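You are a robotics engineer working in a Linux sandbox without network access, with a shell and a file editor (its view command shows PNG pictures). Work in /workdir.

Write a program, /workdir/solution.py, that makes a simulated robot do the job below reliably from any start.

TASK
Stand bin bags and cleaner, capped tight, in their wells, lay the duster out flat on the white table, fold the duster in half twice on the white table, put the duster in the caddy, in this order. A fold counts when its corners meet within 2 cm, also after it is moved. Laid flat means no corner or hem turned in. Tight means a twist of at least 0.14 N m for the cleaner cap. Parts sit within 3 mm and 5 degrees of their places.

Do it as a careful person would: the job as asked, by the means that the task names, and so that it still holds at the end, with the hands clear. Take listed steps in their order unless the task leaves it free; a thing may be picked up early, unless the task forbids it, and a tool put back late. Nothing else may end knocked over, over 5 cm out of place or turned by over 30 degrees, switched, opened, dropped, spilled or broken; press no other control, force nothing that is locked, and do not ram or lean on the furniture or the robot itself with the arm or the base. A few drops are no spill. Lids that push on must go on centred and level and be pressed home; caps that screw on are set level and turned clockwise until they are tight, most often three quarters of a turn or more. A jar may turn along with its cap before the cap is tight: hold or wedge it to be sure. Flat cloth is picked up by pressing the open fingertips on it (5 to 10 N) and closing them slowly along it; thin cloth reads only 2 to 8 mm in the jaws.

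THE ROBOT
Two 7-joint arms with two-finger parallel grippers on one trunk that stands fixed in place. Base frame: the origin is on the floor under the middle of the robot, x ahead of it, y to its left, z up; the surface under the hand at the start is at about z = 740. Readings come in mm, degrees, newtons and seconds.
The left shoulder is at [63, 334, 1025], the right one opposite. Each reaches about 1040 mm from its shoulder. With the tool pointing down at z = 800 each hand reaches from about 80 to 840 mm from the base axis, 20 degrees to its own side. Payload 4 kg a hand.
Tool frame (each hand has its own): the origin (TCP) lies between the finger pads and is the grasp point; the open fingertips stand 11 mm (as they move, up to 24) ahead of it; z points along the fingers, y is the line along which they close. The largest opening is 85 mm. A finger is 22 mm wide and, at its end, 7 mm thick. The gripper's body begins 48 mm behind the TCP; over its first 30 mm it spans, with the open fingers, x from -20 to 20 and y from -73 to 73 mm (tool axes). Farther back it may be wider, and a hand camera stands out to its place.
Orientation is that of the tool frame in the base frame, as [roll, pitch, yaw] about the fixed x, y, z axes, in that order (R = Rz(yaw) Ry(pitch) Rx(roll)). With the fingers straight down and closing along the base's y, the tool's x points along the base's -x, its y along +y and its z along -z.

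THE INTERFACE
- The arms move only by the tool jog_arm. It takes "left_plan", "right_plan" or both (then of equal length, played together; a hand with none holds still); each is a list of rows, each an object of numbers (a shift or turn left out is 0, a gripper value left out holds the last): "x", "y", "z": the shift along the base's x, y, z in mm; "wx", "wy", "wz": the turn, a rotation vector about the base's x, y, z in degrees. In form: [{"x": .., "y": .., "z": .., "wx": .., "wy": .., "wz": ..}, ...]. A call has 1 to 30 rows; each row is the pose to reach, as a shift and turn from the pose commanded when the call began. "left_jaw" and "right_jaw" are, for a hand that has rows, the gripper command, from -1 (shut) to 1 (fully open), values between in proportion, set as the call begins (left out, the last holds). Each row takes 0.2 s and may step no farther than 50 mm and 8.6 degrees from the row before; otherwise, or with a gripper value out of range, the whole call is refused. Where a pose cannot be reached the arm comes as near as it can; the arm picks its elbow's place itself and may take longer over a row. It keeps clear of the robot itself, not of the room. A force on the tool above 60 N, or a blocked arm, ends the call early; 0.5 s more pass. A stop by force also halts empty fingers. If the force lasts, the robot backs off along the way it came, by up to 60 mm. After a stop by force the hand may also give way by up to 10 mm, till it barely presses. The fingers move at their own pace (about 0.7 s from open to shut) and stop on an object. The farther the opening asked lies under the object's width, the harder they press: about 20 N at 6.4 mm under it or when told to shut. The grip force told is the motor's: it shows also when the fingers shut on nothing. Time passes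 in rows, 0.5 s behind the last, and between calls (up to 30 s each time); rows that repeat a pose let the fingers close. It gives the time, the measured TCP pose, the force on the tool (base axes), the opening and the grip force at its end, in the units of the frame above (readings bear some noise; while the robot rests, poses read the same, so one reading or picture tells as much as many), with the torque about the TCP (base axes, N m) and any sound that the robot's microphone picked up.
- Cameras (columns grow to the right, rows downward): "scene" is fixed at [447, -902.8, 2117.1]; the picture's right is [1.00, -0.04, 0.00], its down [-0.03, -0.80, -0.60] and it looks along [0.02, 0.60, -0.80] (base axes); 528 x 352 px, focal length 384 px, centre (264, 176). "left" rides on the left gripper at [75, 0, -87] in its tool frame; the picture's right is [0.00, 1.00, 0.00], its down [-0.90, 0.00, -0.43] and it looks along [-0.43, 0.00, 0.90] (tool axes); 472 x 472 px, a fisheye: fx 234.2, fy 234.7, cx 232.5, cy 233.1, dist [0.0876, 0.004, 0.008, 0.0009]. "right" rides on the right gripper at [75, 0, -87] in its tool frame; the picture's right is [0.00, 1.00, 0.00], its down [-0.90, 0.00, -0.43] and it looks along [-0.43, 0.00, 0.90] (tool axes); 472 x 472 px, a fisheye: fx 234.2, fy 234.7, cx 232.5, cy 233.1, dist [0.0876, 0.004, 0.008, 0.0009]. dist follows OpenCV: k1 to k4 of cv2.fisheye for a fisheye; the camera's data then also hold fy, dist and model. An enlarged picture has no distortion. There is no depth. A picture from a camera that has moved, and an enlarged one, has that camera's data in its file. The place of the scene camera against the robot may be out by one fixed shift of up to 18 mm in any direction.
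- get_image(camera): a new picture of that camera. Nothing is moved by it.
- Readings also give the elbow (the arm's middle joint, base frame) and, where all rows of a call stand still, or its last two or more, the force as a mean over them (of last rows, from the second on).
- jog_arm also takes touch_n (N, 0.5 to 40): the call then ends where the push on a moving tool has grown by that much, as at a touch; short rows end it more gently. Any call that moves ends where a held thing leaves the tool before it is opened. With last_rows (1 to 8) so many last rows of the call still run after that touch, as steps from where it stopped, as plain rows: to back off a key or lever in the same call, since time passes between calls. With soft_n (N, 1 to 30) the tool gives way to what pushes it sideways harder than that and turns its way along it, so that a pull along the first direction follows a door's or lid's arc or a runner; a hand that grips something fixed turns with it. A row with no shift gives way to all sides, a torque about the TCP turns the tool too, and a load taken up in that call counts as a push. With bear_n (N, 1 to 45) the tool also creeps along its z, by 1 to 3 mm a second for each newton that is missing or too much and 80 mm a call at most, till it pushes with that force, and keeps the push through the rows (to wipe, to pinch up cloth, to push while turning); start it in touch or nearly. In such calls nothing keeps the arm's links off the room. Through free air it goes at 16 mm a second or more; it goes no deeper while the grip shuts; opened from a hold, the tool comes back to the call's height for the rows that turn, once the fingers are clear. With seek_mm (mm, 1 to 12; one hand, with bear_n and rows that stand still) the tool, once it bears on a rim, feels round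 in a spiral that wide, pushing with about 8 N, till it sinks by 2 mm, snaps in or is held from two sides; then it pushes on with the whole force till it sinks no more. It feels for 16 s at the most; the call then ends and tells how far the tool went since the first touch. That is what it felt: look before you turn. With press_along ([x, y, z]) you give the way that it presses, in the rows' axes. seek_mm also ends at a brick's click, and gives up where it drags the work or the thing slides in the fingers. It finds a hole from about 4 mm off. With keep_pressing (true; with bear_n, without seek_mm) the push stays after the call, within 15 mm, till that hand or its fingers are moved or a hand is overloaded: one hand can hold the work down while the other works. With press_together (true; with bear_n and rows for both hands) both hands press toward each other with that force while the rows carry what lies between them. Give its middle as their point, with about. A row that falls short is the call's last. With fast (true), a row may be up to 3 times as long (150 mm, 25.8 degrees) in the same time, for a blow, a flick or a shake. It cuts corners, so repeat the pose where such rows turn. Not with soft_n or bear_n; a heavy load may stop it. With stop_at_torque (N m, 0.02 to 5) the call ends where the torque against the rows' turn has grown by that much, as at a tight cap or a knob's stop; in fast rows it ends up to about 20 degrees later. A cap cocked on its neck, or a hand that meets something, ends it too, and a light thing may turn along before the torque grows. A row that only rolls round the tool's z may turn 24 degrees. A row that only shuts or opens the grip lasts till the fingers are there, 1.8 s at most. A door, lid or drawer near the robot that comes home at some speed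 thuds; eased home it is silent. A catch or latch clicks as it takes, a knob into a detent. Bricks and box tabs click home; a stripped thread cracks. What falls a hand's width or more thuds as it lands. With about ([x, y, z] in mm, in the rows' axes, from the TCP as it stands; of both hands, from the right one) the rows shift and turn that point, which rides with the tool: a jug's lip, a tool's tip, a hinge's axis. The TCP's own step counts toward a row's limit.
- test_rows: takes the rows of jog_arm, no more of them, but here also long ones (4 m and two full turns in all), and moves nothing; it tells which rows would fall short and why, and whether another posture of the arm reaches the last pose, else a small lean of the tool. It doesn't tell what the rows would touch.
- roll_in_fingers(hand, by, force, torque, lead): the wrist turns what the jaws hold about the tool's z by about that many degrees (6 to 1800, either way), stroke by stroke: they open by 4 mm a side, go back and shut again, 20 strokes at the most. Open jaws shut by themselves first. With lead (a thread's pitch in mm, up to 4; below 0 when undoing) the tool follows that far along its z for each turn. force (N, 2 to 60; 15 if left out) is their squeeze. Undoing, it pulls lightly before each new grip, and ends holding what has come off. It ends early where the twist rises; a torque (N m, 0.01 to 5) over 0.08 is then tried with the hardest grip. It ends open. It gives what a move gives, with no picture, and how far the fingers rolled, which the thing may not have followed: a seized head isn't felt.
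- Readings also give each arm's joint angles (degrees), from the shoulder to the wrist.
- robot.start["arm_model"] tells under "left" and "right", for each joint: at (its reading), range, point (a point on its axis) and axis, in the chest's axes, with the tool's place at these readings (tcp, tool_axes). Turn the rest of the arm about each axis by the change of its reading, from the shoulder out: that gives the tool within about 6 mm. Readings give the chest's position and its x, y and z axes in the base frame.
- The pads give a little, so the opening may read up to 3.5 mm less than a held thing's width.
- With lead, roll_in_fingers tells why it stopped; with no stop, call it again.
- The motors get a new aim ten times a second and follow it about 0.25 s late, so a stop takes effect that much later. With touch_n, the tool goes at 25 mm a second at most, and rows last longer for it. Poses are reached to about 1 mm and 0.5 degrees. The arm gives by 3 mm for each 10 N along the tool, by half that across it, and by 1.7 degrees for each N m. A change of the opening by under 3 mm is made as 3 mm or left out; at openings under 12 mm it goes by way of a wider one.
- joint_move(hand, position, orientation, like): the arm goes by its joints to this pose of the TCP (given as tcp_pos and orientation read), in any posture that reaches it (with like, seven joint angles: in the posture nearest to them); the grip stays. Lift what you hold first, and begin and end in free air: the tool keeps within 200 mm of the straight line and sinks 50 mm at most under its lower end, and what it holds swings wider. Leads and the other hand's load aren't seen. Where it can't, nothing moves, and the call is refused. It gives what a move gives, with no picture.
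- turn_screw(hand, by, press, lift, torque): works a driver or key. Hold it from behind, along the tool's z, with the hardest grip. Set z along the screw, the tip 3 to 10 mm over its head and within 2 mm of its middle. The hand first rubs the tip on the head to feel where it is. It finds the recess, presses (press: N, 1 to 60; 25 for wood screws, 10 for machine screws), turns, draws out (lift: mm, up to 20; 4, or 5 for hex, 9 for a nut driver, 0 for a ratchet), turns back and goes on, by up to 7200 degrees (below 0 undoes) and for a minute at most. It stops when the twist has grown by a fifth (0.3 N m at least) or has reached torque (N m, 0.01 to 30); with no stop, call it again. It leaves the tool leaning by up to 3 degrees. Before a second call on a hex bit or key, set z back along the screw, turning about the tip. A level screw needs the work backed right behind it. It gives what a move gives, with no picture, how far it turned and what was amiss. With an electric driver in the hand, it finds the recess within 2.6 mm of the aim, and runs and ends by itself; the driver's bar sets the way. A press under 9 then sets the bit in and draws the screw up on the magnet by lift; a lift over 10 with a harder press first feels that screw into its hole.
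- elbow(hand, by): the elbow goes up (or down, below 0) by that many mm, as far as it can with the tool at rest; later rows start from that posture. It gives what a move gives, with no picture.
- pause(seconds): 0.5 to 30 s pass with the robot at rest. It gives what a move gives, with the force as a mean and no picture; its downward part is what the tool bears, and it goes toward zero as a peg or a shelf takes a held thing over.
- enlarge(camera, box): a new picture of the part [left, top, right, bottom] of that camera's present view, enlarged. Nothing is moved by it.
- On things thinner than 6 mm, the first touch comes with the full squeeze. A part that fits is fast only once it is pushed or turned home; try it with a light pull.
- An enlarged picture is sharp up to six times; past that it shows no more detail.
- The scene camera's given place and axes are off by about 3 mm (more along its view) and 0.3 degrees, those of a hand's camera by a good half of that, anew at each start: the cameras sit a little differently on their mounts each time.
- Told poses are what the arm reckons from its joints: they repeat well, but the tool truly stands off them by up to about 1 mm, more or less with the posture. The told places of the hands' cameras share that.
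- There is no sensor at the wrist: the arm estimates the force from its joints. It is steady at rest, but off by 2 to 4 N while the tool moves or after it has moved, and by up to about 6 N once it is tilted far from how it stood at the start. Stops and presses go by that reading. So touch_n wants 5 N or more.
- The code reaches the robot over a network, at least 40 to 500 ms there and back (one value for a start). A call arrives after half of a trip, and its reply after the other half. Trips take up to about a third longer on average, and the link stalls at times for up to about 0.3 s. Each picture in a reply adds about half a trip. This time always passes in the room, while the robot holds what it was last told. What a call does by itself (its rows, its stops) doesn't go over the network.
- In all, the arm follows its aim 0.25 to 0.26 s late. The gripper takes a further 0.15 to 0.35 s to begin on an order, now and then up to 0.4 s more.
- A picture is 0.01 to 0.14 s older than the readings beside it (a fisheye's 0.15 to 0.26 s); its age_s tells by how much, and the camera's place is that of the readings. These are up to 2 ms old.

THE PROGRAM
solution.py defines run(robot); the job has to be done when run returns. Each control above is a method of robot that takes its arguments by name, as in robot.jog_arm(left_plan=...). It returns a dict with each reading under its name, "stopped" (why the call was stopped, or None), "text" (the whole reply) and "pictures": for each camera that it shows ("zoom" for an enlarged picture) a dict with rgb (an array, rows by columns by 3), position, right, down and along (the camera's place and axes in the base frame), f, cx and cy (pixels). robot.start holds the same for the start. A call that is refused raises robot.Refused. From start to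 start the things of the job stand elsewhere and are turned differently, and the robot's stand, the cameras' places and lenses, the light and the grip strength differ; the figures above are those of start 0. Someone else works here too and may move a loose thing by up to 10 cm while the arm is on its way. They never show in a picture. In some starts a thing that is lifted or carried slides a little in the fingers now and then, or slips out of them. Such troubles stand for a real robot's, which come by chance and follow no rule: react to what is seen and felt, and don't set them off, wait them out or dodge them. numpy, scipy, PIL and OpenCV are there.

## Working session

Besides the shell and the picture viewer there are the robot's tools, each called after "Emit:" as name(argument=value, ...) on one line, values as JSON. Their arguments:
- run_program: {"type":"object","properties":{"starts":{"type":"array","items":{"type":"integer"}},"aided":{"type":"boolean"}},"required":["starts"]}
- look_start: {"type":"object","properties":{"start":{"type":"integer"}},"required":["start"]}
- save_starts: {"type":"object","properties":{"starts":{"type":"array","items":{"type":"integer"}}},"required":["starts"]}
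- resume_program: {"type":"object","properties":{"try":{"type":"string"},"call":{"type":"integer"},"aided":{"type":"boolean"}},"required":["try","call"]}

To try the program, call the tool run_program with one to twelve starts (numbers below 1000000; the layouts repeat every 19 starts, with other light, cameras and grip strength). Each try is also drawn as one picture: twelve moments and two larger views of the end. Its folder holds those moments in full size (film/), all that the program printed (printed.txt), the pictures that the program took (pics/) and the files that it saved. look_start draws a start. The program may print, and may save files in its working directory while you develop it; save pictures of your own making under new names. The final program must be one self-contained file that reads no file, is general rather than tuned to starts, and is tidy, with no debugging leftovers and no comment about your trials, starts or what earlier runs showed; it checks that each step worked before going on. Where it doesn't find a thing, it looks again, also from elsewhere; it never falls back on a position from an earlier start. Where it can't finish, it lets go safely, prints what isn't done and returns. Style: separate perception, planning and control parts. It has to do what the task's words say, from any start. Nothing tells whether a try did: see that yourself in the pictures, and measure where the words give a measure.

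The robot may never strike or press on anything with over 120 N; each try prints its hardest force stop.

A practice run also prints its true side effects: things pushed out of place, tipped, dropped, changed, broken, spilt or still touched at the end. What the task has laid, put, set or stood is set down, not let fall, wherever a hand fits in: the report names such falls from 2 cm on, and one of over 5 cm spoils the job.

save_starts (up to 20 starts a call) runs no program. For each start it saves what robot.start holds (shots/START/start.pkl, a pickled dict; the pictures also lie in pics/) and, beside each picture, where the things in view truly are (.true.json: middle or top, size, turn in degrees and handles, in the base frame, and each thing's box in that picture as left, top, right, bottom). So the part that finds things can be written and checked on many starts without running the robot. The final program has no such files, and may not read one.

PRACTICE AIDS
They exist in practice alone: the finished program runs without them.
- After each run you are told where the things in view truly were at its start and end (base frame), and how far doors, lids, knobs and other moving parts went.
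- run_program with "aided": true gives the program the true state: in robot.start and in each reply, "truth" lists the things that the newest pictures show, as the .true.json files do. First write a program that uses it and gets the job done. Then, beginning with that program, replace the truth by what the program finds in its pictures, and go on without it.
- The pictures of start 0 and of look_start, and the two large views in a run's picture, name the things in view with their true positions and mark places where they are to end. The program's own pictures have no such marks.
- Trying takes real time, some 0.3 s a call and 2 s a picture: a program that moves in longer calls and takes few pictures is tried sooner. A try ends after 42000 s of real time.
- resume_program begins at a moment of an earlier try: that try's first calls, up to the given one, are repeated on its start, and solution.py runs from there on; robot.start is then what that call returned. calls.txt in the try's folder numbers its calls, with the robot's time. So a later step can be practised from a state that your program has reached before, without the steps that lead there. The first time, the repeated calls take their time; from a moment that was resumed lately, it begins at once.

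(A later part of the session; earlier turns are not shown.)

```bash
cd /workdir && sed -n '/c36 /,/c56 /p' runs/096_start1343/log.txt | cut -c1-260; echo ......; sed -n '/c150 /,/c222 /p' runs/096_start1343/log.txt | cut -c1-200
```

```text
......
    c150 t=302.3 jog_arm right_jaw=0.41 |r n=10 p=[396.3,-235.2,795.9] f=[-0.2,-1.0,-0.5] tz=0.02 o=60.5 g=0.1 j=[9,31,-9,124,11,26,-12] # [[432,217,758],[543,176,748],[565,231,774],[572,414,743]] ope
    c151 t=303.4 jog_arm  |r n=1 p=[397.1,-234.1,796.3] f=[-0.4,-0.9,-0.7] tz=-0.06 o=60.5 g=0.1 j=[8,31,-10,123,11,27,-11] # [[432,217,758],[543,176,748],[565,231,774],[572,414,743]] open=0.32 top=80
    c152 t=304.4 jog_arm  |r n=1 p=[396.2,-235.1,796.1] f=[-1.5,-1.0,-1.1] tz=0.04 o=60.5 g=0.0 j=[8,31,-10,123,11,27,-11] # [[432,217,758],[543,176,748],[565,231,774],[572,414,743]] open=0.32 top=801
    c153 t=306.4 jog_arm touch_n=10 |r n=1 p=[396.1,-235.8,765.2] f=[-1.1,-0.9,-0.5] tz=0.07 o=60.5 g=0.0 j=[10,35,-7,125,12,20,-13] # [[432,217,758],[543,176,748],[565,231,774],[572,414,743]] open=0.
    c154 t=308.4 jog_arm right_jaw=-1.0 |r n=3 p=[396.5,-235.9,765.6] f=[-0.7,-1.2,-0.8] tz=0.08 o=33.6 g=37.9 j=[10,35,-7,125,12,20,-13] # [[432,217,758],[543,176,748],[565,231,774],[572,414,743]] op
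    c155 t=312.1 jog_arm  |r n=17 p=[403.9,-175.3,907.0] f=[-1.6,-1.2,-0.7] tz=0.11 o=6.0 g=1.8 j=[-5,24,-39,110,19,52,42] !! stopped in row 14 (right hand): the held thing left the tool; the commande
    c156 t=313.9 jog_arm right_jaw=-0.62 |r n=2 p=[403.9,-175.2,907.1] f=[-1.5,-0.8,-0.8] tz=0.13 o=16.1 g=0.0 j=[-5,24,-39,110,19,52,42] # [[432,217,758],[543,176,748],[565,231,774],[572,414,743]] op
[156 t=314 r=267] Trouble: the cleaner cap is not between the fingers.
    c157 t=315.1 jog_arm  |r n=2 p=[404.1,-176.2,960.4] f=[-1.4,-1.0,-1.1] tz=-0.07 o=16.1 g=0.1 j=[-8,20,-41,105,14,61,46] # [[432,217,758],[543,176,748],[565,231,774],[572,414,743]] open=0.32 top=80
    c158 t=319.5 jog_arm right_jaw=1.0 |r n=14 p=[335.0,-100.1,967.9] f=[-1.4,-0.1,-0.1] tz=0.03 o=84.9 g=0.0 j=[18,14,-26,108,7,60,-47] # [[432,217,758],[543,176,748],[565,231,774],[572,414,743]] ope
[159 t=320 r=271] RIMS cleaner bottle [ 410. -101.  880.] [-0.1  0.3  0. ] 0.66
    c160 t=322.6 jog_arm right_jaw=0.79 |r n=7 p=[409.4,-100.5,914.7] f=[-1.2,-1.3,-1.0] tz=-0.12 o=75.9 g=0.1 j=[13,26,-28,102,15,55,-17] # [[432,217,758],[543,176,748],[565,231,774],[572,414,743]] o
    c161 t=323.6 jog_arm  |r n=1 p=[410.4,-101.0,914.8] f=[-1.0,-1.4,-0.4] tz=-0.1 o=75.9 g=0.1 j=[13,26,-28,102,15,55,-17] # [[432,217,758],[543,176,748],[565,231,774],[572,414,743]] open=0.32 top=80
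    c162 t=324.9 jog_arm  |r n=1 p=[410.0,-100.2,915.2] f=[-1.0,-0.9,0.1] tz=-0.05 o=75.9 g=0.0 j=[13,26,-28,103,14,54,-17] # [[432,217,758],[543,176,748],[565,231,774],[572,414,743]] open=0.32 top=80
    c163 t=325.9 jog_arm  |r n=1 p=[410.2,-100.3,914.7] f=[-0.4,-1.0,-0.8] tz=0.07 o=75.9 g=0.1 j=[13,26,-28,102,15,55,-17] # [[432,217,758],[543,176,748],[565,231,774],[572,414,743]] open=0.32 top=80
    c164 t=329.6 jog_arm touch_n=10 |r n=2 p=[409.7,-101.1,842.0] f=[-1.5,-0.3,0.0] tz=-0.07 o=75.9 g=0.0 j=[15,33,-25,108,20,43,-22] # [[432,217,758],[543,176,748],[565,231,774],[572,414,743]] open=0
    c165 t=331.6 jog_arm right_jaw=-1.0 |r n=3 p=[409.7,-100.9,842.6] f=[-1.0,-0.3,-0.4] tz=-0.01 o=47.6 g=37.6 j=[15,33,-25,108,20,43,-22] # [[432,217,758],[543,176,748],[565,231,774],[572,414,743]] 
    c166 t=333.4 jog_arm  |r n=5 p=[400.2,-131.1,855.7] f=[-0.3,-1.5,-2.2] tz=0.06 o=47.6 g=36.9 j=[11,29,-26,112,19,43,-18] # [[432,217,758],[543,176,748],[565,231,774],[572,414,743]] open=0.32 top=8
    c167 t=334.4 jog_arm  |r n=1 p=[400.2,-131.1,855.8] f=[0.0,-1.3,-2.4] tz=0.08 o=47.6 g=37.3 j=[11,29,-26,112,19,43,-18] # [[432,217,758],[543,176,748],[565,231,774],[572,414,743]] open=0.32 top=80
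    c168 t=336.2 jog_arm touch_n=7 |r n=5 p=[399.9,-131.4,843.2] f=[0.1,-0.8,-3.2] tz=0.1 o=47.6 g=36.6 j=[12,31,-26,113,20,41,-19] # [[432,217,758],[543,176,748],[565,231,774],[572,414,743]] open=0.3
    c169 t=337.6 jog_arm bear_n=6 |r n=3 p=[400.4,-131.2,842.6] f=[-0.9,-2.6,6.1] tz=0.12 o=47.6 g=37.0 j=[12,31,-25,113,20,41,-19] # [[432,217,758],[543,176,748],[565,231,774],[572,414,743]] open=0.3
    c170 t=339.8 jog_arm right_jaw=0.64 |r n=2 p=[400.7,-131.0,842.6] f=[0.3,-1.2,-1.1] tz=0.07 o=69.9 g=0.0 j=[12,31,-25,112,20,41,-19] # [[432,217,758],[543,176,748],[565,231,774],[572,414,743]] ope
    c171 t=341.6 jog_arm  |r n=4 p=[399.4,-131.2,956.7] f=[-1.3,-1.0,-0.7] tz=0.08 o=69.9 g=0.0 j=[8,20,-30,103,11,60,-12] # [[432,217,758],[543,176,748],[565,231,774],[572,414,743]] open=0.32 top=801
    c172 t=345.0 jog_arm right_jaw=1.0 |r n=13 p=[395.0,-580.0,972.9] f=[-0.2,0.0,-0.4] tz=-0.09 o=84.9 g=0.1 j=[-43,19,-8,97,3,64,34] # [[432,217,758],[543,176,748],[565,231,774],[572,414,743]] open=
    c175 t=348.1 jog_arm right_jaw=1.0 |r n=7 p=[395.1,-409.8,972.6] f=[-0.9,-1.4,-0.8] tz=-0.02 o=84.9 g=0.2 j=[-26,11,-14,110,3,60,10] # [[432,217,758],[543,176,748],[565,231,774],[572,414,743]] ope
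    c178 t=351.2 jog_arm right_jaw=1.0 |r n=7 p=[395.0,-240.2,973.5] f=[-0.5,-0.6,-0.5] tz=0.01 o=84.9 g=0.1 j=[-4,12,-23,109,5,60,-20] # [[432,217,758],[543,176,748],[565,231,774],[572,414,743]] open
    c181 t=354.4 jog_arm right_jaw=1.0 |r n=7 p=[394.7,-69.6,973.0] f=[-1.9,-0.6,-0.5] tz=0.0 o=84.9 g=0.0 j=[18,22,-28,96,11,65,-49] # [[432,217,758],[543,176,748],[565,231,774],[572,414,743]] open=0
    c184 t=358.6 jog_arm right_jaw=1.0 |r n=9 p=[279.7,-201.5,848.9] f=[-0.8,-0.8,-0.6] tz=0.08 o=84.9 g=0.1 j=[10,16,-24,136,13,30,-45] # [[432,217,758],[543,176,748],[565,231,774],[572,414,743]] ope
    c187 t=364.3 jog_arm right_jaw=0.36 |r n=19 p=[354.9,-200.3,827.3] f=[-0.5,-0.5,-1.5] tz=-0.11 o=58.0 g=0.0 j=[4,26,-25,126,20,31,46] # [[432,217,758],[543,176,748],[565,231,774],[572,414,743]] op
    c188 t=367.5 jog_arm touch_n=12 |r n=2 p=[354.0,-201.2,766.6] f=[0.3,-1.1,-0.8] tz=0.03 o=58.0 g=0.0 j=[12,34,-15,130,28,19,39] # [[432,217,758],[543,176,748],[565,231,774],[572,414,743]] open=0.3
    c189 t=369.5 jog_arm right_jaw=-1.0 |r n=3 p=[354.2,-201.2,766.8] f=[0.3,-1.6,-0.3] tz=0.07 o=33.1 g=37.4 j=[12,34,-15,130,28,19,38] # [[432,217,758],[543,176,748],[565,231,774],[572,414,743]] ope
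    c190 t=372.9 jog_arm  |r n=13 p=[380.4,-431.6,790.4] f=[-1.6,-0.6,-1.8] tz=-0.07 o=33.1 g=38.0 j=[-35,33,-23,126,29,26,79] # [[432,217,758],[543,176,748],[565,231,774],[572,414,743]] open=0.32 top
    c191 t=375.7 jog_arm touch_n=6 |r n=9 p=[380.2,-431.5,766.7] f=[-2.3,-0.3,-1.2] tz=0.05 o=33.1 g=37.7 j=[-32,36,-19,127,32,22,76] !! stopped in row 9 (right hand): the force on the tool changed by
    c192 t=377.3 jog_arm right_jaw=0.36 |r n=2 p=[380.4,-431.6,766.7] f=[-1.8,-0.4,-1.3] tz=0.04 o=58.0 g=0.1 j=[-32,36,-19,127,32,22,76] # [[432,217,758],[543,176,748],[565,231,774],[572,414,743]] op
    c193 t=379.9 jog_arm  |r n=8 p=[380.4,-431.3,960.3] f=[-0.6,-0.3,-0.7] tz=-0.16 o=58.0 g=0.1 j=[-49,13,-38,112,10,58,97] # [[432,217,758],[543,176,748],[565,231,774],[572,414,743]] open=0.32 top=8
    c194 t=386.7 jog_arm right_jaw=0.36 |r n=30 p=[380.5,-461.2,960.1] f=[-1.5,-0.3,-0.4] tz=-0.22 o=58.0 g=0.0 j=[-52,24,-15,101,-17,74,21] # [[432,217,758],[543,176,748],[565,231,774],[572,414,743]]
    c195 t=391.9 jog_arm right_jaw=0.36 |r n=22 p=[380.2,-477.9,803.1] f=[-2.3,-1.2,0.1] tz=-0.16 o=58.0 g=0.1 j=[-50,51,-1,99,-29,70,-21] # [[432,217,758],[543,176,748],[565,231,774],[572,414,743]] o
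    c196 t=394.9 jog_arm touch_n=12 |r n=2 p=[379.7,-439.7,764.4] f=[-2.3,-0.5,0.0] tz=-0.37 o=58.0 g=0.0 j=[-47,54,-2,104,-32,62,-19] # [[432,217,758],[543,176,748],[565,231,774],[572,414,743]] open=
    c197 t=396.9 jog_arm right_jaw=-1.0 |r n=3 p=[379.7,-440.1,764.8] f=[-2.2,-0.3,0.3] tz=-0.35 o=33.6 g=38.1 j=[-47,54,-2,104,-32,62,-19] # [[432,217,758],[543,176,748],[565,231,774],[572,414,743]] 
    c198 t=400.8 jog_arm  |r n=15 p=[380.4,-423.2,790.7] f=[1.4,1.6,-1.9] tz=0.08 o=33.6 g=37.6 j=[60,61,57,128,-11,24,-95] # [[432,217,758],[543,176,748],[565,231,774],[572,414,743]] open=0.32 top=80
    c199 t=403.7 jog_arm touch_n=6 |r n=10 p=[380.1,-423.0,766.3] f=[1.4,-0.4,-0.7] tz=0.3 o=33.6 g=37.7 j=[58,64,54,127,-13,22,-96] !! stopped in row 10 (right hand): the force on the tool changed by
    c200 t=405.3 jog_arm right_jaw=0.36 |r n=2 p=[380.1,-422.9,766.3] f=[1.5,-0.2,-1.0] tz=0.28 o=58.4 g=0.0 j=[58,64,54,127,-13,22,-96] # [[432,217,758],[543,176,748],[565,231,774],[572,414,743]] ope
    c201 t=407.7 jog_arm  |r n=8 p=[380.5,-383.6,960.6] f=[1.7,-0.3,-2.7] tz=0.05 o=58.4 g=0.0 j=[78,43,80,119,3,53,-93] # [[432,217,758],[543,176,748],[565,231,774],[572,414,743]] open=0.32 top=801
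    c202 t=412.2 jog_arm right_jaw=0.36 |r n=18 p=[380.1,-478.7,803.7] f=[-1.5,-0.4,0.2] tz=-0.27 o=58.4 g=0.0 j=[-24,57,41,100,-50,89,1] # [[432,217,758],[543,176,748],[565,231,774],[572,414,743]] op
    c203 t=415.2 jog_arm touch_n=12 |r n=2 p=[379.4,-439.8,765.8] f=[-2.6,-0.6,0.3] tz=-0.41 o=58.4 g=0.1 j=[-21,60,39,105,-55,83,4] # [[432,217,758],[543,176,748],[565,231,774],[572,414,743]] open=0.
    c204 t=417.2 jog_arm right_jaw=-1.0 |r n=3 p=[379.5,-440.0,765.8] f=[-2.6,-0.5,0.3] tz=-0.42 o=33.6 g=37.3 j=[-21,60,39,105,-55,83,4] # [[432,217,758],[543,176,748],[565,231,774],[572,414,743]] op
    c205 t=420.8 jog_arm  |r n=14 p=[379.8,-422.6,789.4] f=[2.4,1.0,-1.7] tz=-0.13 o=33.6 g=37.1 j=[68,76,75,128,-48,36,-58] # [[432,217,758],[543,176,748],[565,231,774],[572,414,743]] open=0.32 top=8
    c206 t=423.9 jog_arm touch_n=6 |r n=10 p=[380.1,-423.0,764.1] f=[3.1,0.7,0.5] tz=0.11 o=33.6 g=37.1 j=[66,78,71,128,-51,34,-58] !! stopped in row 10 (right hand): the force on the tool changed by 
    c207 t=425.5 jog_arm right_jaw=0.36 |r n=2 p=[380.1,-423.0,764.2] f=[2.9,0.5,-0.5] tz=0.11 o=58.4 g=0.0 j=[66,78,71,128,-51,34,-58] # [[432,217,758],[543,176,748],[565,231,774],[572,414,743]] open
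    c208 t=427.9 jog_arm  |r n=8 p=[379.8,-384.0,960.6] f=[1.5,0.4,-1.7] tz=0.17 o=58.4 g=0.1 j=[79,63,101,119,-23,58,-61] # [[432,217,758],[543,176,748],[565,231,774],[572,414,743]] open=0.32 top=801
    c209 t=434.4 joint_move hand=right |r n=0 p=[429.9,-400.0,1050.2] f=[-2.2,-0.9,-1.8] tz=0.02 o=58.4 g=0.0 j=[-15,10,-6,95,1,75,10] # [[432,217,758],[543,176,748],[565,231,774],[572,414,743]] open=
    c210 t=437.6 jog_arm right_jaw=1.0 |r n=9 p=[305.0,-430.5,849.2] f=[-0.8,-0.1,-1.0] tz=0.14 o=85.1 g=0.0 j=[-25,15,-3,135,2,30,21] # [[432,217,758],[543,176,748],[565,231,774],[572,414,743]] open=
    c213 t=441.4 jog_arm right_jaw=0.41 |r n=10 p=[381.0,-433.9,795.4] f=[-1.1,-0.2,-0.7] tz=0.01 o=60.5 g=0.0 j=[-20,30,-2,126,2,24,1] # [[432,217,758],[543,176,748],[565,231,774],[572,414,743]] open
    c214 t=442.4 jog_arm  |r n=1 p=[380.6,-432.2,796.4] f=[-1.2,-0.1,-1.1] tz=0.1 o=60.5 g=0.1 j=[-20,29,-2,126,2,24,1] # [[432,217,758],[543,176,748],[565,231,774],[572,414,743]] open=0.32 top=801
    c215 t=443.4 jog_arm  |r n=1 p=[380.4,-432.2,796.0] f=[-1.5,-0.1,-1.2] tz=0.14 o=60.5 g=0.0 j=[-20,29,-2,126,2,24,1] # [[432,217,758],[543,176,748],[565,231,774],[572,414,743]] open=0.32 top=801
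    c216 t=444.4 jog_arm  |r n=1 p=[381.3,-432.8,796.0] f=[-1.1,-0.8,-1.1] tz=0.1 o=60.5 g=0.1 j=[-19,29,-2,126,3,25,0] # [[432,217,758],[543,176,748],[565,231,774],[572,414,743]] open=0.32 top=801
    c217 t=446.6 jog_arm touch_n=10 |r n=1 p=[380.1,-433.0,765.7] f=[-1.5,-1.1,-0.4] tz=-0.12 o=60.5 g=0.1 j=[-20,34,-2,127,3,19,0] # [[432,217,758],[543,176,748],[565,231,774],[572,414,743]] open=0.3
    c218 t=448.8 jog_arm right_jaw=-1.0 |r n=3 p=[379.8,-432.9,765.6] f=[-1.7,-1.4,-0.2] tz=-0.13 o=0.0 g=31.1 j=[-20,34,-2,127,3,19,0] # [[432,217,758],[543,176,748],[565,231,774],[572,414,743]] open
    c219 t=450.8 jog_arm right_jaw=0.36 |r n=2 p=[379.8,-432.9,765.6] f=[-1.7,-1.1,-0.2] tz=-0.13 o=58.4 g=0.0 j=[-20,34,-2,127,3,19,0] # [[432,217,758],[543,176,748],[565,231,774],[572,414,743]] open
[219 t=451 r=360] Trouble: the fingers did not close on the cleaner cap.
    c220 t=453.2 jog_arm  |r n=7 p=[380.2,-432.8,960.9] f=[-0.5,-0.4,-1.2] tz=0.01 o=58.4 g=0.1 j=[-21,10,-3,113,0,57,2] # [[432,217,758],[543,176,748],[565,231,774],[572,414,743]] open=0.32 top=801
    c221 t=456.0 jog_arm right_jaw=1.0 |r n=7 p=[305.2,-433.0,848.1] f=[-1.0,-0.3,-1.6] tz=-0.13 o=85.1 g=0.1 j=[-25,15,-2,135,1,30,22] # [[432,217,758],[543,176,748],[565,231,774],[572,414,743]] open
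[222 t=456 r=363] RIMS cleaner cap [ 381. -433.  761.] [ -3. -15.   0.] 0.0
    c223 t=459.9 jog_arm right_jaw=1.0 |r n=13 p=[323.6,-481.1,849.1] f=[-1.9,-0.5,-1.0] tz=-0.02 o=85.1 g=0.0 j=[-32,19,-3,128,2,33,68] # [[432,217,758],[543,176,748],[565,231,774],[572,414,743]] ope
[224 t=460 r=366] RIMS cleaner cap [ 381. -433.  761.] [-17.2 -13.    0. ] 0.0
    c225 t=463.5 jog_arm right_jaw=1.0 |r n=11 p=[395.3,-579.6,972.9] f=[-1.1,-1.2,-0.3] tz=0.08 o=85.1 g=0.0 j=[-33,19,5,98,-2,63,39] # [[432,217,758],[543,176,748],[565,231,774],[572,414,743]] open=
    c228 t=466.6 jog_arm right_jaw=1.0 |r n=7 p=[394.8,-409.9,973.0] f=[-0.9,-1.0,-0.7] tz=-0.06 o=85.1 g=0.1 j=[-15,10,-1,110,0,60,13] # [[432,217,758],[543,176,748],[565,231,774],[572,414,743]] open
    c231 t=469.7 jog_arm right_jaw=1.0 |r n=7 p=[394.7,-239.9,973.3] f=[-1.3,-0.8,-0.9] tz=-0.01 o=85.1 g=0.0 j=[5,11,-11,109,2,61,-17] # [[432,217,758],[543,176,748],[565,231,774],[572,414,743]] open
    c234 t=472.9 jog_arm right_jaw=1.0 |r n=7 p=[395.1,-70.2,972.7] f=[-1.4,-0.3,-0.5] tz=-0.06 o=85.1 g=0.1 j=[26,20,-16,96,6,64,-44] # [[432,217,758],[543,176,748],[565,231,774],[572,414,743]] open=
    c237 t=478.2 jog_arm right_jaw=1.0 |r n=15 p=[260.9,-473.9,849.5] f=[-1.2,-0.7,-1.7] tz=-0.13 o=85.1 g=0.0 j=[-22,13,17,138,-8,29,45] # [[432,217,758],[543,176,748],[565,231,774],[572,414,743]] op
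    c240 t=482.4 jog_arm right_jaw=0.41 |r n=12 p=[335.9,-472.1,795.7] f=[-0.8,-0.3,-0.4] tz=0.09 o=60.5 g=0.1 j=[-19,28,10,131,-12,22,10] # [[432,217,758],[543,176,748],[565,231,774],[572,414,743]] o
    c241 t=483.4 jog_arm  |r n=1 p=[335.8,-472.2,795.9] f=[-0.7,-0.6,-0.5] tz=0.1 o=60.5 g=0.1 j=[-19,28,10,131,-12,22,10] # [[432,217,758],[543,176,748],[565,231,774],[572,414,743]] open=0.32 top=801
    c242 t=484.4 jog_arm  |r n=1 p=[334.5,-472.6,795.9] f=[-0.2,-0.8,-1.5] tz=-0.07 o=60.5 g=0.1 j=[-20,28,10,131,-13,22,11] # [[432,217,758],[543,176,748],[565,231,774],[572,414,743]] open=0.32 top=8
    c243 t=485.4 jog_arm  |r n=1 p=[335.7,-471.5,796.1] f=[-0.3,-0.8,-1.5] tz=0.0 o=60.5 g=0.0 j=[-19,28,10,131,-12,22,10] # [[432,217,758],[543,176,748],[565,231,774],[572,414,743]] open=0.32 top=801
    c244 t=487.4 jog_arm touch_n=10 |r n=1 p=[335.1,-472.5,765.6] f=[-1.1,-0.3,-0.4] tz=0.08 o=60.5 g=0.0 j=[-23,33,7,132,-14,16,12] # [[432,217,758],[543,176,748],[565,231,774],[572,414,743]] open=0.
    c245 t=489.6 jog_arm right_jaw=-1.0 |r n=3 p=[335.1,-472.5,765.9] f=[-1.1,0.0,-0.5] tz=0.07 o=33.6 g=37.8 j=[-23,33,7,132,-14,16,12] # [[432,217,758],[543,176,748],[565,231,774],[572,414,743]] ope
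    c246 t=495.1 jog_arm  |r n=23 p=[394.2,-205.5,968.7] f=[-0.9,-1.3,-0.7] tz=-0.02 o=33.6 g=37.7 j=[-1,13,-25,108,7,60,58] # [[432,217,758],[543,176,748],[565,231,774],[572,414,743]] open=0.32 top=8
[247 t=495 r=393] RIMS cleaner bottle [ 400. -131.  880.] [0.7 0.3 0. ] 0.56
    c248 t=503.1 jog_arm left_jaw=1.0 |l n=30 p=[400.6,132.8,960.0] f=[-2.9,-1.9,-2.8] tz=0.35 o=85.1 g=0.0 j=[-39,30,-41,121,-47,47,128] # [[432,217,758],[543,176,748],[565,231,774],[572,414,743]] op
< truncated lines 81-122 >
...g=37.9 j=[38,22,10,110,-5,47,-75] # [[432,217,758],[543,176,748],[565,231,774],[5
    c291 t=585.0 jog_arm  |r n=2 p=[400.0,-131.6,891.4] f=[-2.3,-1.1,6.7] tz=0.1 o=33.6 g=37.7 j=[39,22,12,110,-6,48,-82] # [[432,217,758],[543,176,748],[565,231,774],[572,414,743]] open=0.32 top=801
    c292 t=587.1 jog_arm right_jaw=0.18 |r n=2 p=[399.9,-131.7,891.5] f=[-0.7,-1.0,-1.8] tz=0.03 o=50.4 g=0.1 j=[39,23,12,110,-6,48,-82] # [[432,217,758],[543,176,748],[565,231,774],[572,414,743]] ope
    c293 t=592.2 jog_arm right_jaw=0.18 |r n=21 p=[399.3,-132.2,886.7] f=[0.1,-0.9,-0.1] tz=-0.05 o=50.4 g=0.1 j=[8,26,-31,110,18,48,62] # [[432,217,758],[543,176,748],[565,231,774],[572,414,743]] ope
    c294 t=593.2 jog_arm  |r n=1 p=[400.0,-132.8,891.5] f=[-0.5,-1.0,-0.1] tz=0.0 o=50.4 g=0.1 j=[7,26,-32,109,18,49,63] # [[432,217,758],[543,176,748],[565,231,774],[572,414,743]] open=0.32 top=801
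    c295 t=594.2 jog_arm  |r n=1 p=[399.3,-131.5,891.2] f=[-0.8,-1.0,0.3] tz=0.05 o=50.4 g=0.1 j=[7,26,-32,109,18,50,63] # [[432,217,758],[543,176,748],[565,231,774],[572,414,743]] open=0.32 top=801
    c296 t=595.2 jog_arm  |r n=1 p=[399.4,-133.7,891.2] f=[-1.2,-0.5,0.1] tz=-0.07 o=50.4 g=0.0 j=[7,26,-32,109,18,49,63] # [[432,217,758],[543,176,748],[565,231,774],[572,414,743]] open=0.32 top=801
    c297 t=597.0 jog_arm right_jaw=-1.0 |r n=2 p=[399.6,-132.7,891.4] f=[0.0,-0.3,-0.5] tz=-0.16 o=34.0 g=37.7 j=[7,26,-32,110,18,49,62] # [[432,217,758],[543,176,748],[565,231,774],[572,414,743]] ope
    c298 t=598.4 jog_arm bear_n=8 |r n=3 p=[399.9,-132.4,891.4] f=[-1.3,-0.6,7.4] tz=-0.21 o=34.0 g=37.5 j=[7,26,-31,109,18,49,62] # [[432,217,758],[543,176,748],[565,231,774],[572,414,743]] open=0.32
    c299 t=606.7 jog_arm bear_n=8 stop_at_torque=0.45 |r n=17 p=[399.9,-131.5,890.1] f=[-2.9,0.3,8.8] tz=0.01 o=34.0 g=37.8 j=[37,23,10,110,-5,48,-75] # [[432,217,758],[543,176,748],[565,231,774],[572
    c300 t=607.9 jog_arm  |r n=2 p=[400.2,-131.3,890.0] f=[-4.3,0.3,8.7] tz=-0.09 o=34.0 g=37.8 j=[39,23,12,110,-6,48,-81] # [[432,217,758],[543,176,748],[565,231,774],[572,414,743]] open=0.32 top=801
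    c301 t=609.9 jog_arm right_jaw=0.18 |r n=2 p=[400.1,-131.4,890.0] f=[-1.8,-0.9,0.2] tz=-0.2 o=49.7 g=0.0 j=[39,23,12,110,-6,48,-81] # [[432,217,758],[543,176,748],[565,231,774],[572,414,743]] open
    c302 t=614.9 jog_arm right_jaw=0.18 |r n=21 p=[399.0,-134.2,886.1] f=[-1.2,-0.9,-0.8] tz=-0.14 o=49.7 g=0.2 j=[7,27,-32,110,18,48,62] # [[432,217,758],[543,176,748],[565,231,774],[572,414,743]] op
    c303 t=615.9 jog_arm  |r n=1 p=[400.1,-131.8,890.3] f=[-1.2,-0.6,-1.5] tz=-0.06 o=49.7 g=0.0 j=[7,26,-32,109,18,49,63] # [[432,217,758],[543,176,748],[565,231,774],[572,414,743]] open=0.32 top=801
    c304 t=616.9 jog_arm  |r n=1 p=[399.4,-132.6,890.1] f=[-1.4,-1.3,-0.7] tz=-0.11 o=49.7 g=0.0 j=[7,26,-31,110,18,49,62] # [[432,217,758],[543,176,748],[565,231,774],[572,414,743]] open=0.32 top=801
    c305 t=617.9 jog_arm  |r n=1 p=[399.1,-132.4,889.2] f=[-0.3,-0.5,-0.1] tz=0.02 o=49.7 g=0.1 j=[7,26,-32,109,18,49,62] # [[432,217,758],[543,176,748],[565,231,774],[572,414,743]] open=0.32 top=801
    c306 t=619.5 jog_arm right_jaw=-1.0 |r n=2 p=[399.8,-132.0,889.8] f=[0.1,-0.3,0.0] tz=0.04 o=33.6 g=37.8 j=[7,26,-32,109,18,49,62] # [[432,217,758],[543,176,748],[565,231,774],[572,414,743]] open=
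    c307 t=620.9 jog_arm bear_n=8 |r n=3 p=[399.9,-131.6,889.7] f=[-1.3,0.0,7.9] tz=-0.16 o=33.6 g=38.1 j=[7,26,-31,109,18,49,62] # [[432,217,758],[543,176,748],[565,231,774],[572,414,743]] open=0.32 
    c308 t=623.8 jog_arm bear_n=8 stop_at_torque=0.45 |r n=17 p=[400.0,-131.5,889.4] f=[-0.9,-0.6,-0.2] tz=-0.19 o=33.6 g=38.0 j=[15,25,-20,109,11,48,27] !! stopped in row 5 (right hand): the torque g
    c309 t=625.0 jog_arm  |r n=2 p=[399.6,-131.5,889.3] f=[-1.6,-1.0,-1.0] tz=0.36 o=33.6 g=37.8 j=[16,24,-18,109,10,48,21] # [[432,217,758],[543,176,748],[565,231,774],[572,414,743]] open=0.32 top=80
    c310 t=626.6 jog_arm right_jaw=0.18 |r n=2 p=[399.7,-131.5,889.3] f=[-2.3,-1.2,-1.4] tz=0.03 o=50.4 g=0.0 j=[16,24,-18,109,10,48,20] # [[432,217,758],[543,176,748],[565,231,774],[572,414,743]] ope
    c311 t=628.8 jog_arm right_jaw=0.18 |r n=7 p=[400.4,-132.7,890.0] f=[-1.4,-0.7,-1.4] tz=-0.05 o=50.4 g=0.2 j=[7,26,-31,110,18,49,63] # [[432,217,758],[543,176,748],[565,231,774],[572,414,743]] ope
    c312 t=629.8 jog_arm  |r n=1 p=[399.8,-131.9,890.1] f=[-0.6,-0.6,-1.3] tz=0.0 o=50.4 g=0.0 j=[7,27,-31,109,18,50,63] # [[432,217,758],[543,176,748],[565,231,774],[572,414,743]] open=0.32 top=801
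    c313 t=630.8 jog_arm  |r n=1 p=[399.2,-132.3,888.6] f=[-0.8,0.0,-1.3] tz=-0.01 o=50.4 g=0.1 j=[8,26,-31,109,18,49,62] # [[432,217,758],[543,176,748],[565,231,774],[572,414,743]] open=0.32 top=801
    c314 t=631.8 jog_arm  |r n=1 p=[399.6,-132.2,890.1] f=[-0.8,-0.4,-0.4] tz=-0.09 o=50.4 g=0.1 j=[7,26,-32,110,18,49,63] # [[432,217,758],[543,176,748],[565,231,774],[572,414,743]] open=0.32 top=801
    c315 t=633.6 jog_arm right_jaw=-1.0 |r n=2 p=[399.8,-132.3,890.2] f=[-0.4,0.0,-0.6] tz=-0.02 o=34.0 g=37.7 j=[7,26,-32,110,18,49,63] # [[432,217,758],[543,176,748],[565,231,774],[572,414,743]] ope
    c316 t=635.0 jog_arm bear_n=8 |r n=3 p=[399.9,-132.2,890.2] f=[-1.5,-0.5,7.4] tz=0.05 o=34.0 g=38.0 j=[7,26,-32,110,18,49,63] # [[432,217,758],[543,176,748],[565,231,774],[572,414,743]] open=0.32 
    c317 t=637.2 jog_arm bear_n=8 stop_at_torque=0.45 |r n=4 p=[399.7,-131.3,888.4] f=[-1.4,1.2,0.4] tz=-0.04 o=33.6 g=37.6 j=[11,25,-26,110,15,48,45] !! stopped in row 4 (right hand): the torque grew
    c318 t=638.4 jog_arm  |r n=2 p=[400.0,-131.5,888.4] f=[-3.3,0.0,1.0] tz=0.56 o=33.1 g=38.1 j=[12,25,-24,110,13,48,40] # [[432,217,758],[543,176,748],[565,231,774],[572,414,743]] open=0.32 top=801
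    c319 t=640.0 jog_arm right_jaw=0.18 |r n=2 p=[399.9,-131.6,888.5] f=[-2.2,-0.7,0.1] tz=-0.04 o=50.4 g=0.1 j=[13,25,-24,110,13,48,39] # [[432,217,758],[543,176,748],[565,231,774],[572,414,743]] ope
    c320 t=641.4 jog_arm  |r n=3 p=[399.8,-132.2,960.4] f=[-1.4,-1.0,-1.2] tz=-0.04 o=50.4 g=0.1 j=[10,19,-26,103,9,60,42] # [[432,217,758],[543,176,748],[565,231,774],[572,414,743]] open=0.32 top=801
    c321 t=643.2 jog_arm left_jaw=1.0 |l n=2 p=[400.6,-126.9,778.9] f=[-4.5,-4.3,-2.4] tz=0.49 o=85.1 g=0.0 j=[-21,108,-72,111,-37,-6,150] # [[432,217,758],[543,176,748],[565,231,774],[572,414,743]] o
    c322 t=650.0 jog_arm  |l n=30 p=[400.2,389.7,1013.0] f=[-1.0,-2.1,-1.2] tz=0.1 o=85.1 g=0.0 j=[-45,16,-23,100,-14,75,38] # [[432,217,758],[543,176,748],[565,231,774],[572,414,743]] open=0.32 top=8
    c323 t=652.8 jog_arm  |l n=9 p=[400.4,540.5,1050.1] f=[-0.6,-1.6,-0.3] tz=0.13 o=85.1 g=0.1 j=[-41,14,-12,90,3,76,9] # [[432,217,758],[543,176,748],[565,231,774],[572,414,743]] open=0.32 top=801
[323 t=653 r=560] Done: cap the cleaner tight.
    c324 t=657.0 jog_arm right_jaw=1.0 |r n=14 p=[324.7,-132.3,974.8] f=[-0.8,-2.1,-0.5] tz=-0.11 o=85.1 g=0.0 j=[24,9,-14,112,3,60,-40] # [[432,217,758],[543,176,748],[565,231,774],[572,414,743]] ope
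    c326 t=660.2 jog_arm right_jaw=0.41 |r n=7 p=[399.5,-130.4,922.1] f=[-2.1,-1.3,-0.3] tz=-0.06 o=60.5 g=0.1 j=[18,21,-16,106,7,54,-7] # [[432,217,758],[543,176,748],[565,231,774],[572,414,743]] ope
    c327 t=661.2 jog_arm  |r n=1 p=[400.2,-130.8,922.3] f=[-1.6,-1.6,-0.2] tz=0.03 o=60.5 g=0.1 j=[18,21,-16,107,7,53,-7] # [[432,217,758],[543,176,748],[565,231,774],[572,414,743]] open=0.32 top=801
    c328 t=662.2 jog_arm  |r n=1 p=[399.0,-130.5,922.1] f=[-1.3,-1.4,-1.3] tz=0.0 o=60.5 g=0.0 j=[18,21,-16,107,7,53,-8] # [[432,217,758],[543,176,748],[565,231,774],[572,414,743]] open=0.32 top=801
    c329 t=663.2 jog_arm  |r n=1 p=[400.4,-130.9,922.4] f=[-1.4,-0.9,-0.1] tz=0.01 o=60.5 g=0.0 j=[18,21,-16,106,8,54,-8] # [[432,217,758],[543,176,748],[565,231,774],[572,414,743]] open=0.32 top=801
    c330 t=665.3 jog_arm touch_n=10 |r n=1 p=[398.8,-130.1,889.0] f=[-1.2,-1.8,0.0] tz=-0.03 o=60.5 g=0.0 j=[19,24,-15,110,8,48,-9] # [[432,217,758],[543,176,748],[565,231,774],[572,414,743]] open=0.3
    c331 t=667.3 jog_arm right_jaw=-1.0 |r n=3 p=[399.1,-130.4,889.3] f=[-0.9,-1.7,0.2] tz=-0.04 o=33.6 g=37.7 j=[19,24,-15,110,8,48,-9] # [[432,217,758],[543,176,748],[565,231,774],[572,414,743]] ope
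    c332 t=669.1 jog_arm  |r n=19 p=[442.2,-185.0,951.7] f=[-0.8,-2.0,0.1] tz=-0.14 o=0.0 g=25.8 j=[14,20,-9,101,3,60,-18] !! stopped in row 5 (right hand): the held thing left the tool; the commanded
    c333 t=670.7 jog_arm right_jaw=-0.76 |r n=2 p=[442.3,-185.1,951.9] f=[-1.5,-1.6,-0.1] tz=-0.15 o=9.9 g=0.0 j=[14,20,-9,101,3,60,-18] # [[432,217,758],[543,176,748],[565,231,774],[572,414,743]] ope
[333 t=671 r=570] Trouble: the capped cleaner is not between the fingers.
    c334 t=671.7 jog_arm  |r n=1 p=[442.1,-185.3,960.1] f=[-1.5,-1.6,-1.1] tz=-0.02 o=9.9 g=0.0 j=[14,19,-9,100,3,61,-17] # [[432,217,758],[543,176,748],[565,231,774],[572,414,743]] open=0.32 top=801
    c335 t=676.1 jog_arm right_jaw=1.0 |r n=12 p=[394.8,-579.9,972.7] f=[-2.1,-0.5,-0.4] tz=-0.08 o=85.1 g=0.1 j=[-31,19,7,98,-3,64,39] # [[432,217,758],[543,176,748],[565,231,774],[572,414,743]] open
    c338 t=679.3 jog_arm right_jaw=1.0 |r n=7 p=[395.4,-409.9,972.8] f=[-2.6,-1.2,-0.1] tz=0.06 o=85.1 g=0.1 j=[-13,10,1,110,0,60,14] # [[432,217,758],[543,176,748],[565,231,774],[572,414,743]] open=0
    c341 t=682.4 jog_arm right_jaw=1.0 |r n=7 p=[395.1,-239.4,972.9] f=[-1.4,-1.3,-0.8] tz=-0.04 o=85.1 g=0.0 j=[7,11,-9,109,2,60,-17] # [[432,217,758],[543,176,748],[565,231,774],[572,414,743]] open=
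    c344 t=685.5 jog_arm right_jaw=1.0 |r n=7 p=[394.9,-70.1,973.0] f=[-2.1,0.3,-1.4] tz=-0.1 o=85.1 g=0.0 j=[27,20,-14,96,6,64,-44] # [[432,217,758],[543,176,748],[565,231,774],[572,414,743]] open=0.
    c347 t=689.1 jog_arm right_jaw=1.0 |r n=6 p=[333.0,-156.6,974.7] f=[-1.1,0.9,0.8] tz=0.04 o=85.1 g=0.0 j=[20,8,-14,113,2,60,-35] # [[432,217,758],[543,176,748],[565,231,774],[572,414,743]] open=0.
    c349 t=692.4 jog_arm right_jaw=0.41 |r n=7 p=[408.7,-156.4,922.3] f=[-1.3,-0.4,-1.0] tz=0.01 o=60.5 g=0.0 j=[14,20,-15,107,6,53,-3] # [[432,217,758],[543,176,748],[565,231,774],[572,414,743]] open
    c350 t=693.4 jog_arm  |r n=1 p=[409.8,-157.0,922.5] f=[-1.9,-0.5,-1.1] tz=0.05 o=60.5 g=0.0 j=[14,20,-15,107,6,53,-3] # [[432,217,758],[543,176,748],[565,231,774],[572,414,743]] open=0.32 top=801
    c351 t=694.4 jog_arm  |r n=1 p=[408.2,-156.1,922.4] f=[-1.7,-0.1,-0.9] tz=-0.06 o=60.5 g=0.1 j=[15,20,-15,108,7,53,-3] # [[432,217,758],[543,176,748],[565,231,774],[572,414,743]] open=0.32 top=801
    c352 t=695.4 jog_arm  |r n=1 p=[409.7,-157.0,921.1] f=[-2.7,-1.0,-0.9] tz=-0.08 o=60.5 g=0.2 j=[14,20,-15,107,7,53,-3] # [[432,217,758],[543,176,748],[565,231,774],[572,414,743]] open=0.32 top=801
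    c353 t=697.5 jog_arm touch_n=10 |r n=1 p=[408.9,-156.8,890.5] f=[-1.6,-1.4,-1.5] tz=-0.11 o=60.5 g=0.0 j=[15,23,-15,110,8,48,-4] # [[432,217,758],[543,176,748],[565,231,774],[572,414,743]] open=0.
    c354 t=699.5 jog_arm right_jaw=-1.0 |r n=3 p=[408.9,-156.7,890.9] f=[-1.7,-1.7,-1.4] tz=-0.1 o=33.1 g=37.3 j=[15,23,-15,110,8,48,-4] # [[432,217,758],[543,176,748],[565,231,774],[572,414,743]] ope
    c355 t=704.3 jog_arm  |r n=20 p=[620.5,-407.6,954.2] f=[-2.6,-0.8,-3.6] tz=-0.02 o=33.1 g=37.5 j=[1,39,17,68,-11,74,-74] # [[432,217,758],[543,176,748],[565,231,774],[572,414,743]] open=0.32 top=8
    c357 t=706.9 jog_arm  |r n=6 p=[619.3,-482.9,948.9] f=[-2.1,1.6,-2.2] tz=-0.12 o=33.1 g=37.2 j=[-7,42,18,65,-12,75,-67] # [[432,217,758],[543,176,748],[565,231,774],[572,414,743]] open=0.32 top=80
    c358 t=707.9 jog_arm  |r n=1 p=[620.1,-481.9,949.5] f=[-1.0,0.9,-2.3] tz=-0.1 o=33.1 g=37.5 j=[-7,42,18,65,-12,76,-67] # [[432,217,758],[543,176,748],[565,231,774],[572,414,743]] open=0.32 top=801
    c359 t=708.9 jog_arm  |r n=1 p=[620.2,-481.7,948.5] f=[-1.0,0.8,-2.4] tz=-0.04 o=33.1 g=37.5 j=[-7,42,17,65,-12,75,-66] # [[432,217,758],[543,176,748],[565,231,774],[572,414,743]] open=0.32 top=80
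    c360 t=709.9 jog_arm  |r n=1 p=[619.6,-483.1,949.0] f=[-1.5,0.3,-3.0] tz=0.01 o=33.1 g=37.6 j=[-7,42,18,65,-12,76,-67] # [[432,217,758],[543,176,748],[565,231,774],[572,414,743]] open=0.32 top=801
    c361 t=714.3 jog_arm touch_n=7 |r n=18 p=[620.2,-482.6,894.5] f=[-0.2,-1.4,-2.5] tz=-0.04 o=33.1 g=37.3 j=[-7,44,17,70,-13,68,-66] # [[432,217,758],[543,176,748],[565,231,774],[572,414,743]] open=
    c362 t=715.7 jog_arm bear_n=6 |r n=3 p=[620.5,-482.7,894.4] f=[-0.3,-1.6,4.3] tz=-0.03 o=33.1 g=37.3 j=[-7,44,17,70,-13,68,-66] # [[432,217,758],[543,176,748],[565,231,774],[572,414,743]] open=0.3
    c363 t=717.9 jog_arm right_jaw=0.3 |r n=2 p=[620.3,-482.7,894.5] f=[0.3,-1.7,-0.4] tz=-0.05 o=55.2 g=0.0 j=[-7,44,17,70,-13,68,-66] # [[432,217,758],[543,176,748],[565,231,774],[572,414,743]] open
    c364 t=719.3 jog_arm  |r n=3 p=[619.3,-482.6,954.9] f=[-0.9,-0.2,-1.1] tz=-0.04 o=55.2 g=0.0 j=[-7,41,18,64,-12,76,-67] # [[432,217,758],[543,176,748],[565,231,774],[572,414,743]] open=0.32 top=80
    c365 t=723.1 jog_arm right_jaw=1.0 |r n=15 p=[545.7,-483.5,978.6] f=[-1.5,-0.8,-0.7] tz=-0.11 o=85.1 g=0.0 j=[-19,30,-3,79,2,71,16] # [[432,217,758],[543,176,748],[565,231,774],[572,414,743]] open
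    c367 t=725.6 jog_arm right_jaw=1.0 |r n=6 p=[493.9,-370.9,988.8] f=[-1.6,0.2,0.3] tz=-0.1 o=85.1 g=0.1 j=[-10,21,-5,92,2,68,4] # [[432,217,758],[543,176,748],[565,231,774],[572,414,743]] open=0.32
[369 t=726 r=619] Done: stand the cleaner in its well.
[369 t=726 r=619] RIGID Table(low=array([ 300., -660.]), high=array([880., 540.])) Caddy(middle=array([ 568.5 , -371.25]), to_tray=array([6.123234e-17, 1.000000e+00]), scale=1.0) {'left': array([0., 0
[369 t=726 r=619] Done: lay the duster out, fold it twice and put it in the caddy.
    c370 t=728.7 jog_arm right_jaw=1.0 |r n=6 p=[439.7,-482.8,951.5] f=[-2.5,-0.7,0.5] tz=-0.07 o=85.1 g=0.0 j=[-23,19,-2,102,1,59,21] # [[432,217,758],[543,176,748],[565,231,774],[572,414,743]] open=
    c372 t=731.1 jog_arm right_jaw=1.0 |r n=6 p=[494.1,-370.5,988.4] f=[-1.6,-0.3,-0.7] tz=-0.01 o=85.1 g=0.0 j=[-9,20,-5,92,2,67,4] # [[432,217,758],[543,176,748],[565,231,774],[572,414,743]] open=0.
    c375 t=734.2 jog_arm right_jaw=1.0 |r n=6 p=[545.5,-483.2,978.4] f=[-2.8,-1.0,-0.8] tz=-0.14 o=85.1 g=0.1 j=[-19,30,-2,79,1,71,17] # [[432,217,758],[543,176,748],[565,231,774],[572,414,743]] open=
    c377 t=736.7 jog_arm right_jaw=1.0 |r n=6 p=[495.0,-370.5,988.7] f=[-0.8,-1.1,-0.1] tz=-0.01 o=85.1 g=0.0 j=[-8,21,-4,92,2,68,4] # [[432,217,758],[543,176,748],[565,231,774],[572,414,743]] open=0.
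[379 t=737 r=629] Done: see that bin bags and cleaner still stand in their wells.
    c380 t=738.7 jog_arm right_jaw=1.0 |r n=1 p=[495.0,-370.8,988.6] f=[-0.8,-0.6,0.2] tz=0.01 o=85.1 g=0.1 j=[-9,21,-4,92,2,68,4] # [[432,217,758],[543,176,748],[565,231,774],[572,414,743]] open=0.32
    c381 t=740.2 joint_move hand=right |r n=0 p=[429.2,-399.9,1050.5] f=[-1.5,-1.1,-1.3] tz=-0.18 o=85.1 g=0.2 j=[-18,10,-8,95,2,75,9] # [[432,217,758],[543,176,748],[565,231,774],[572,414,743]] open=
```

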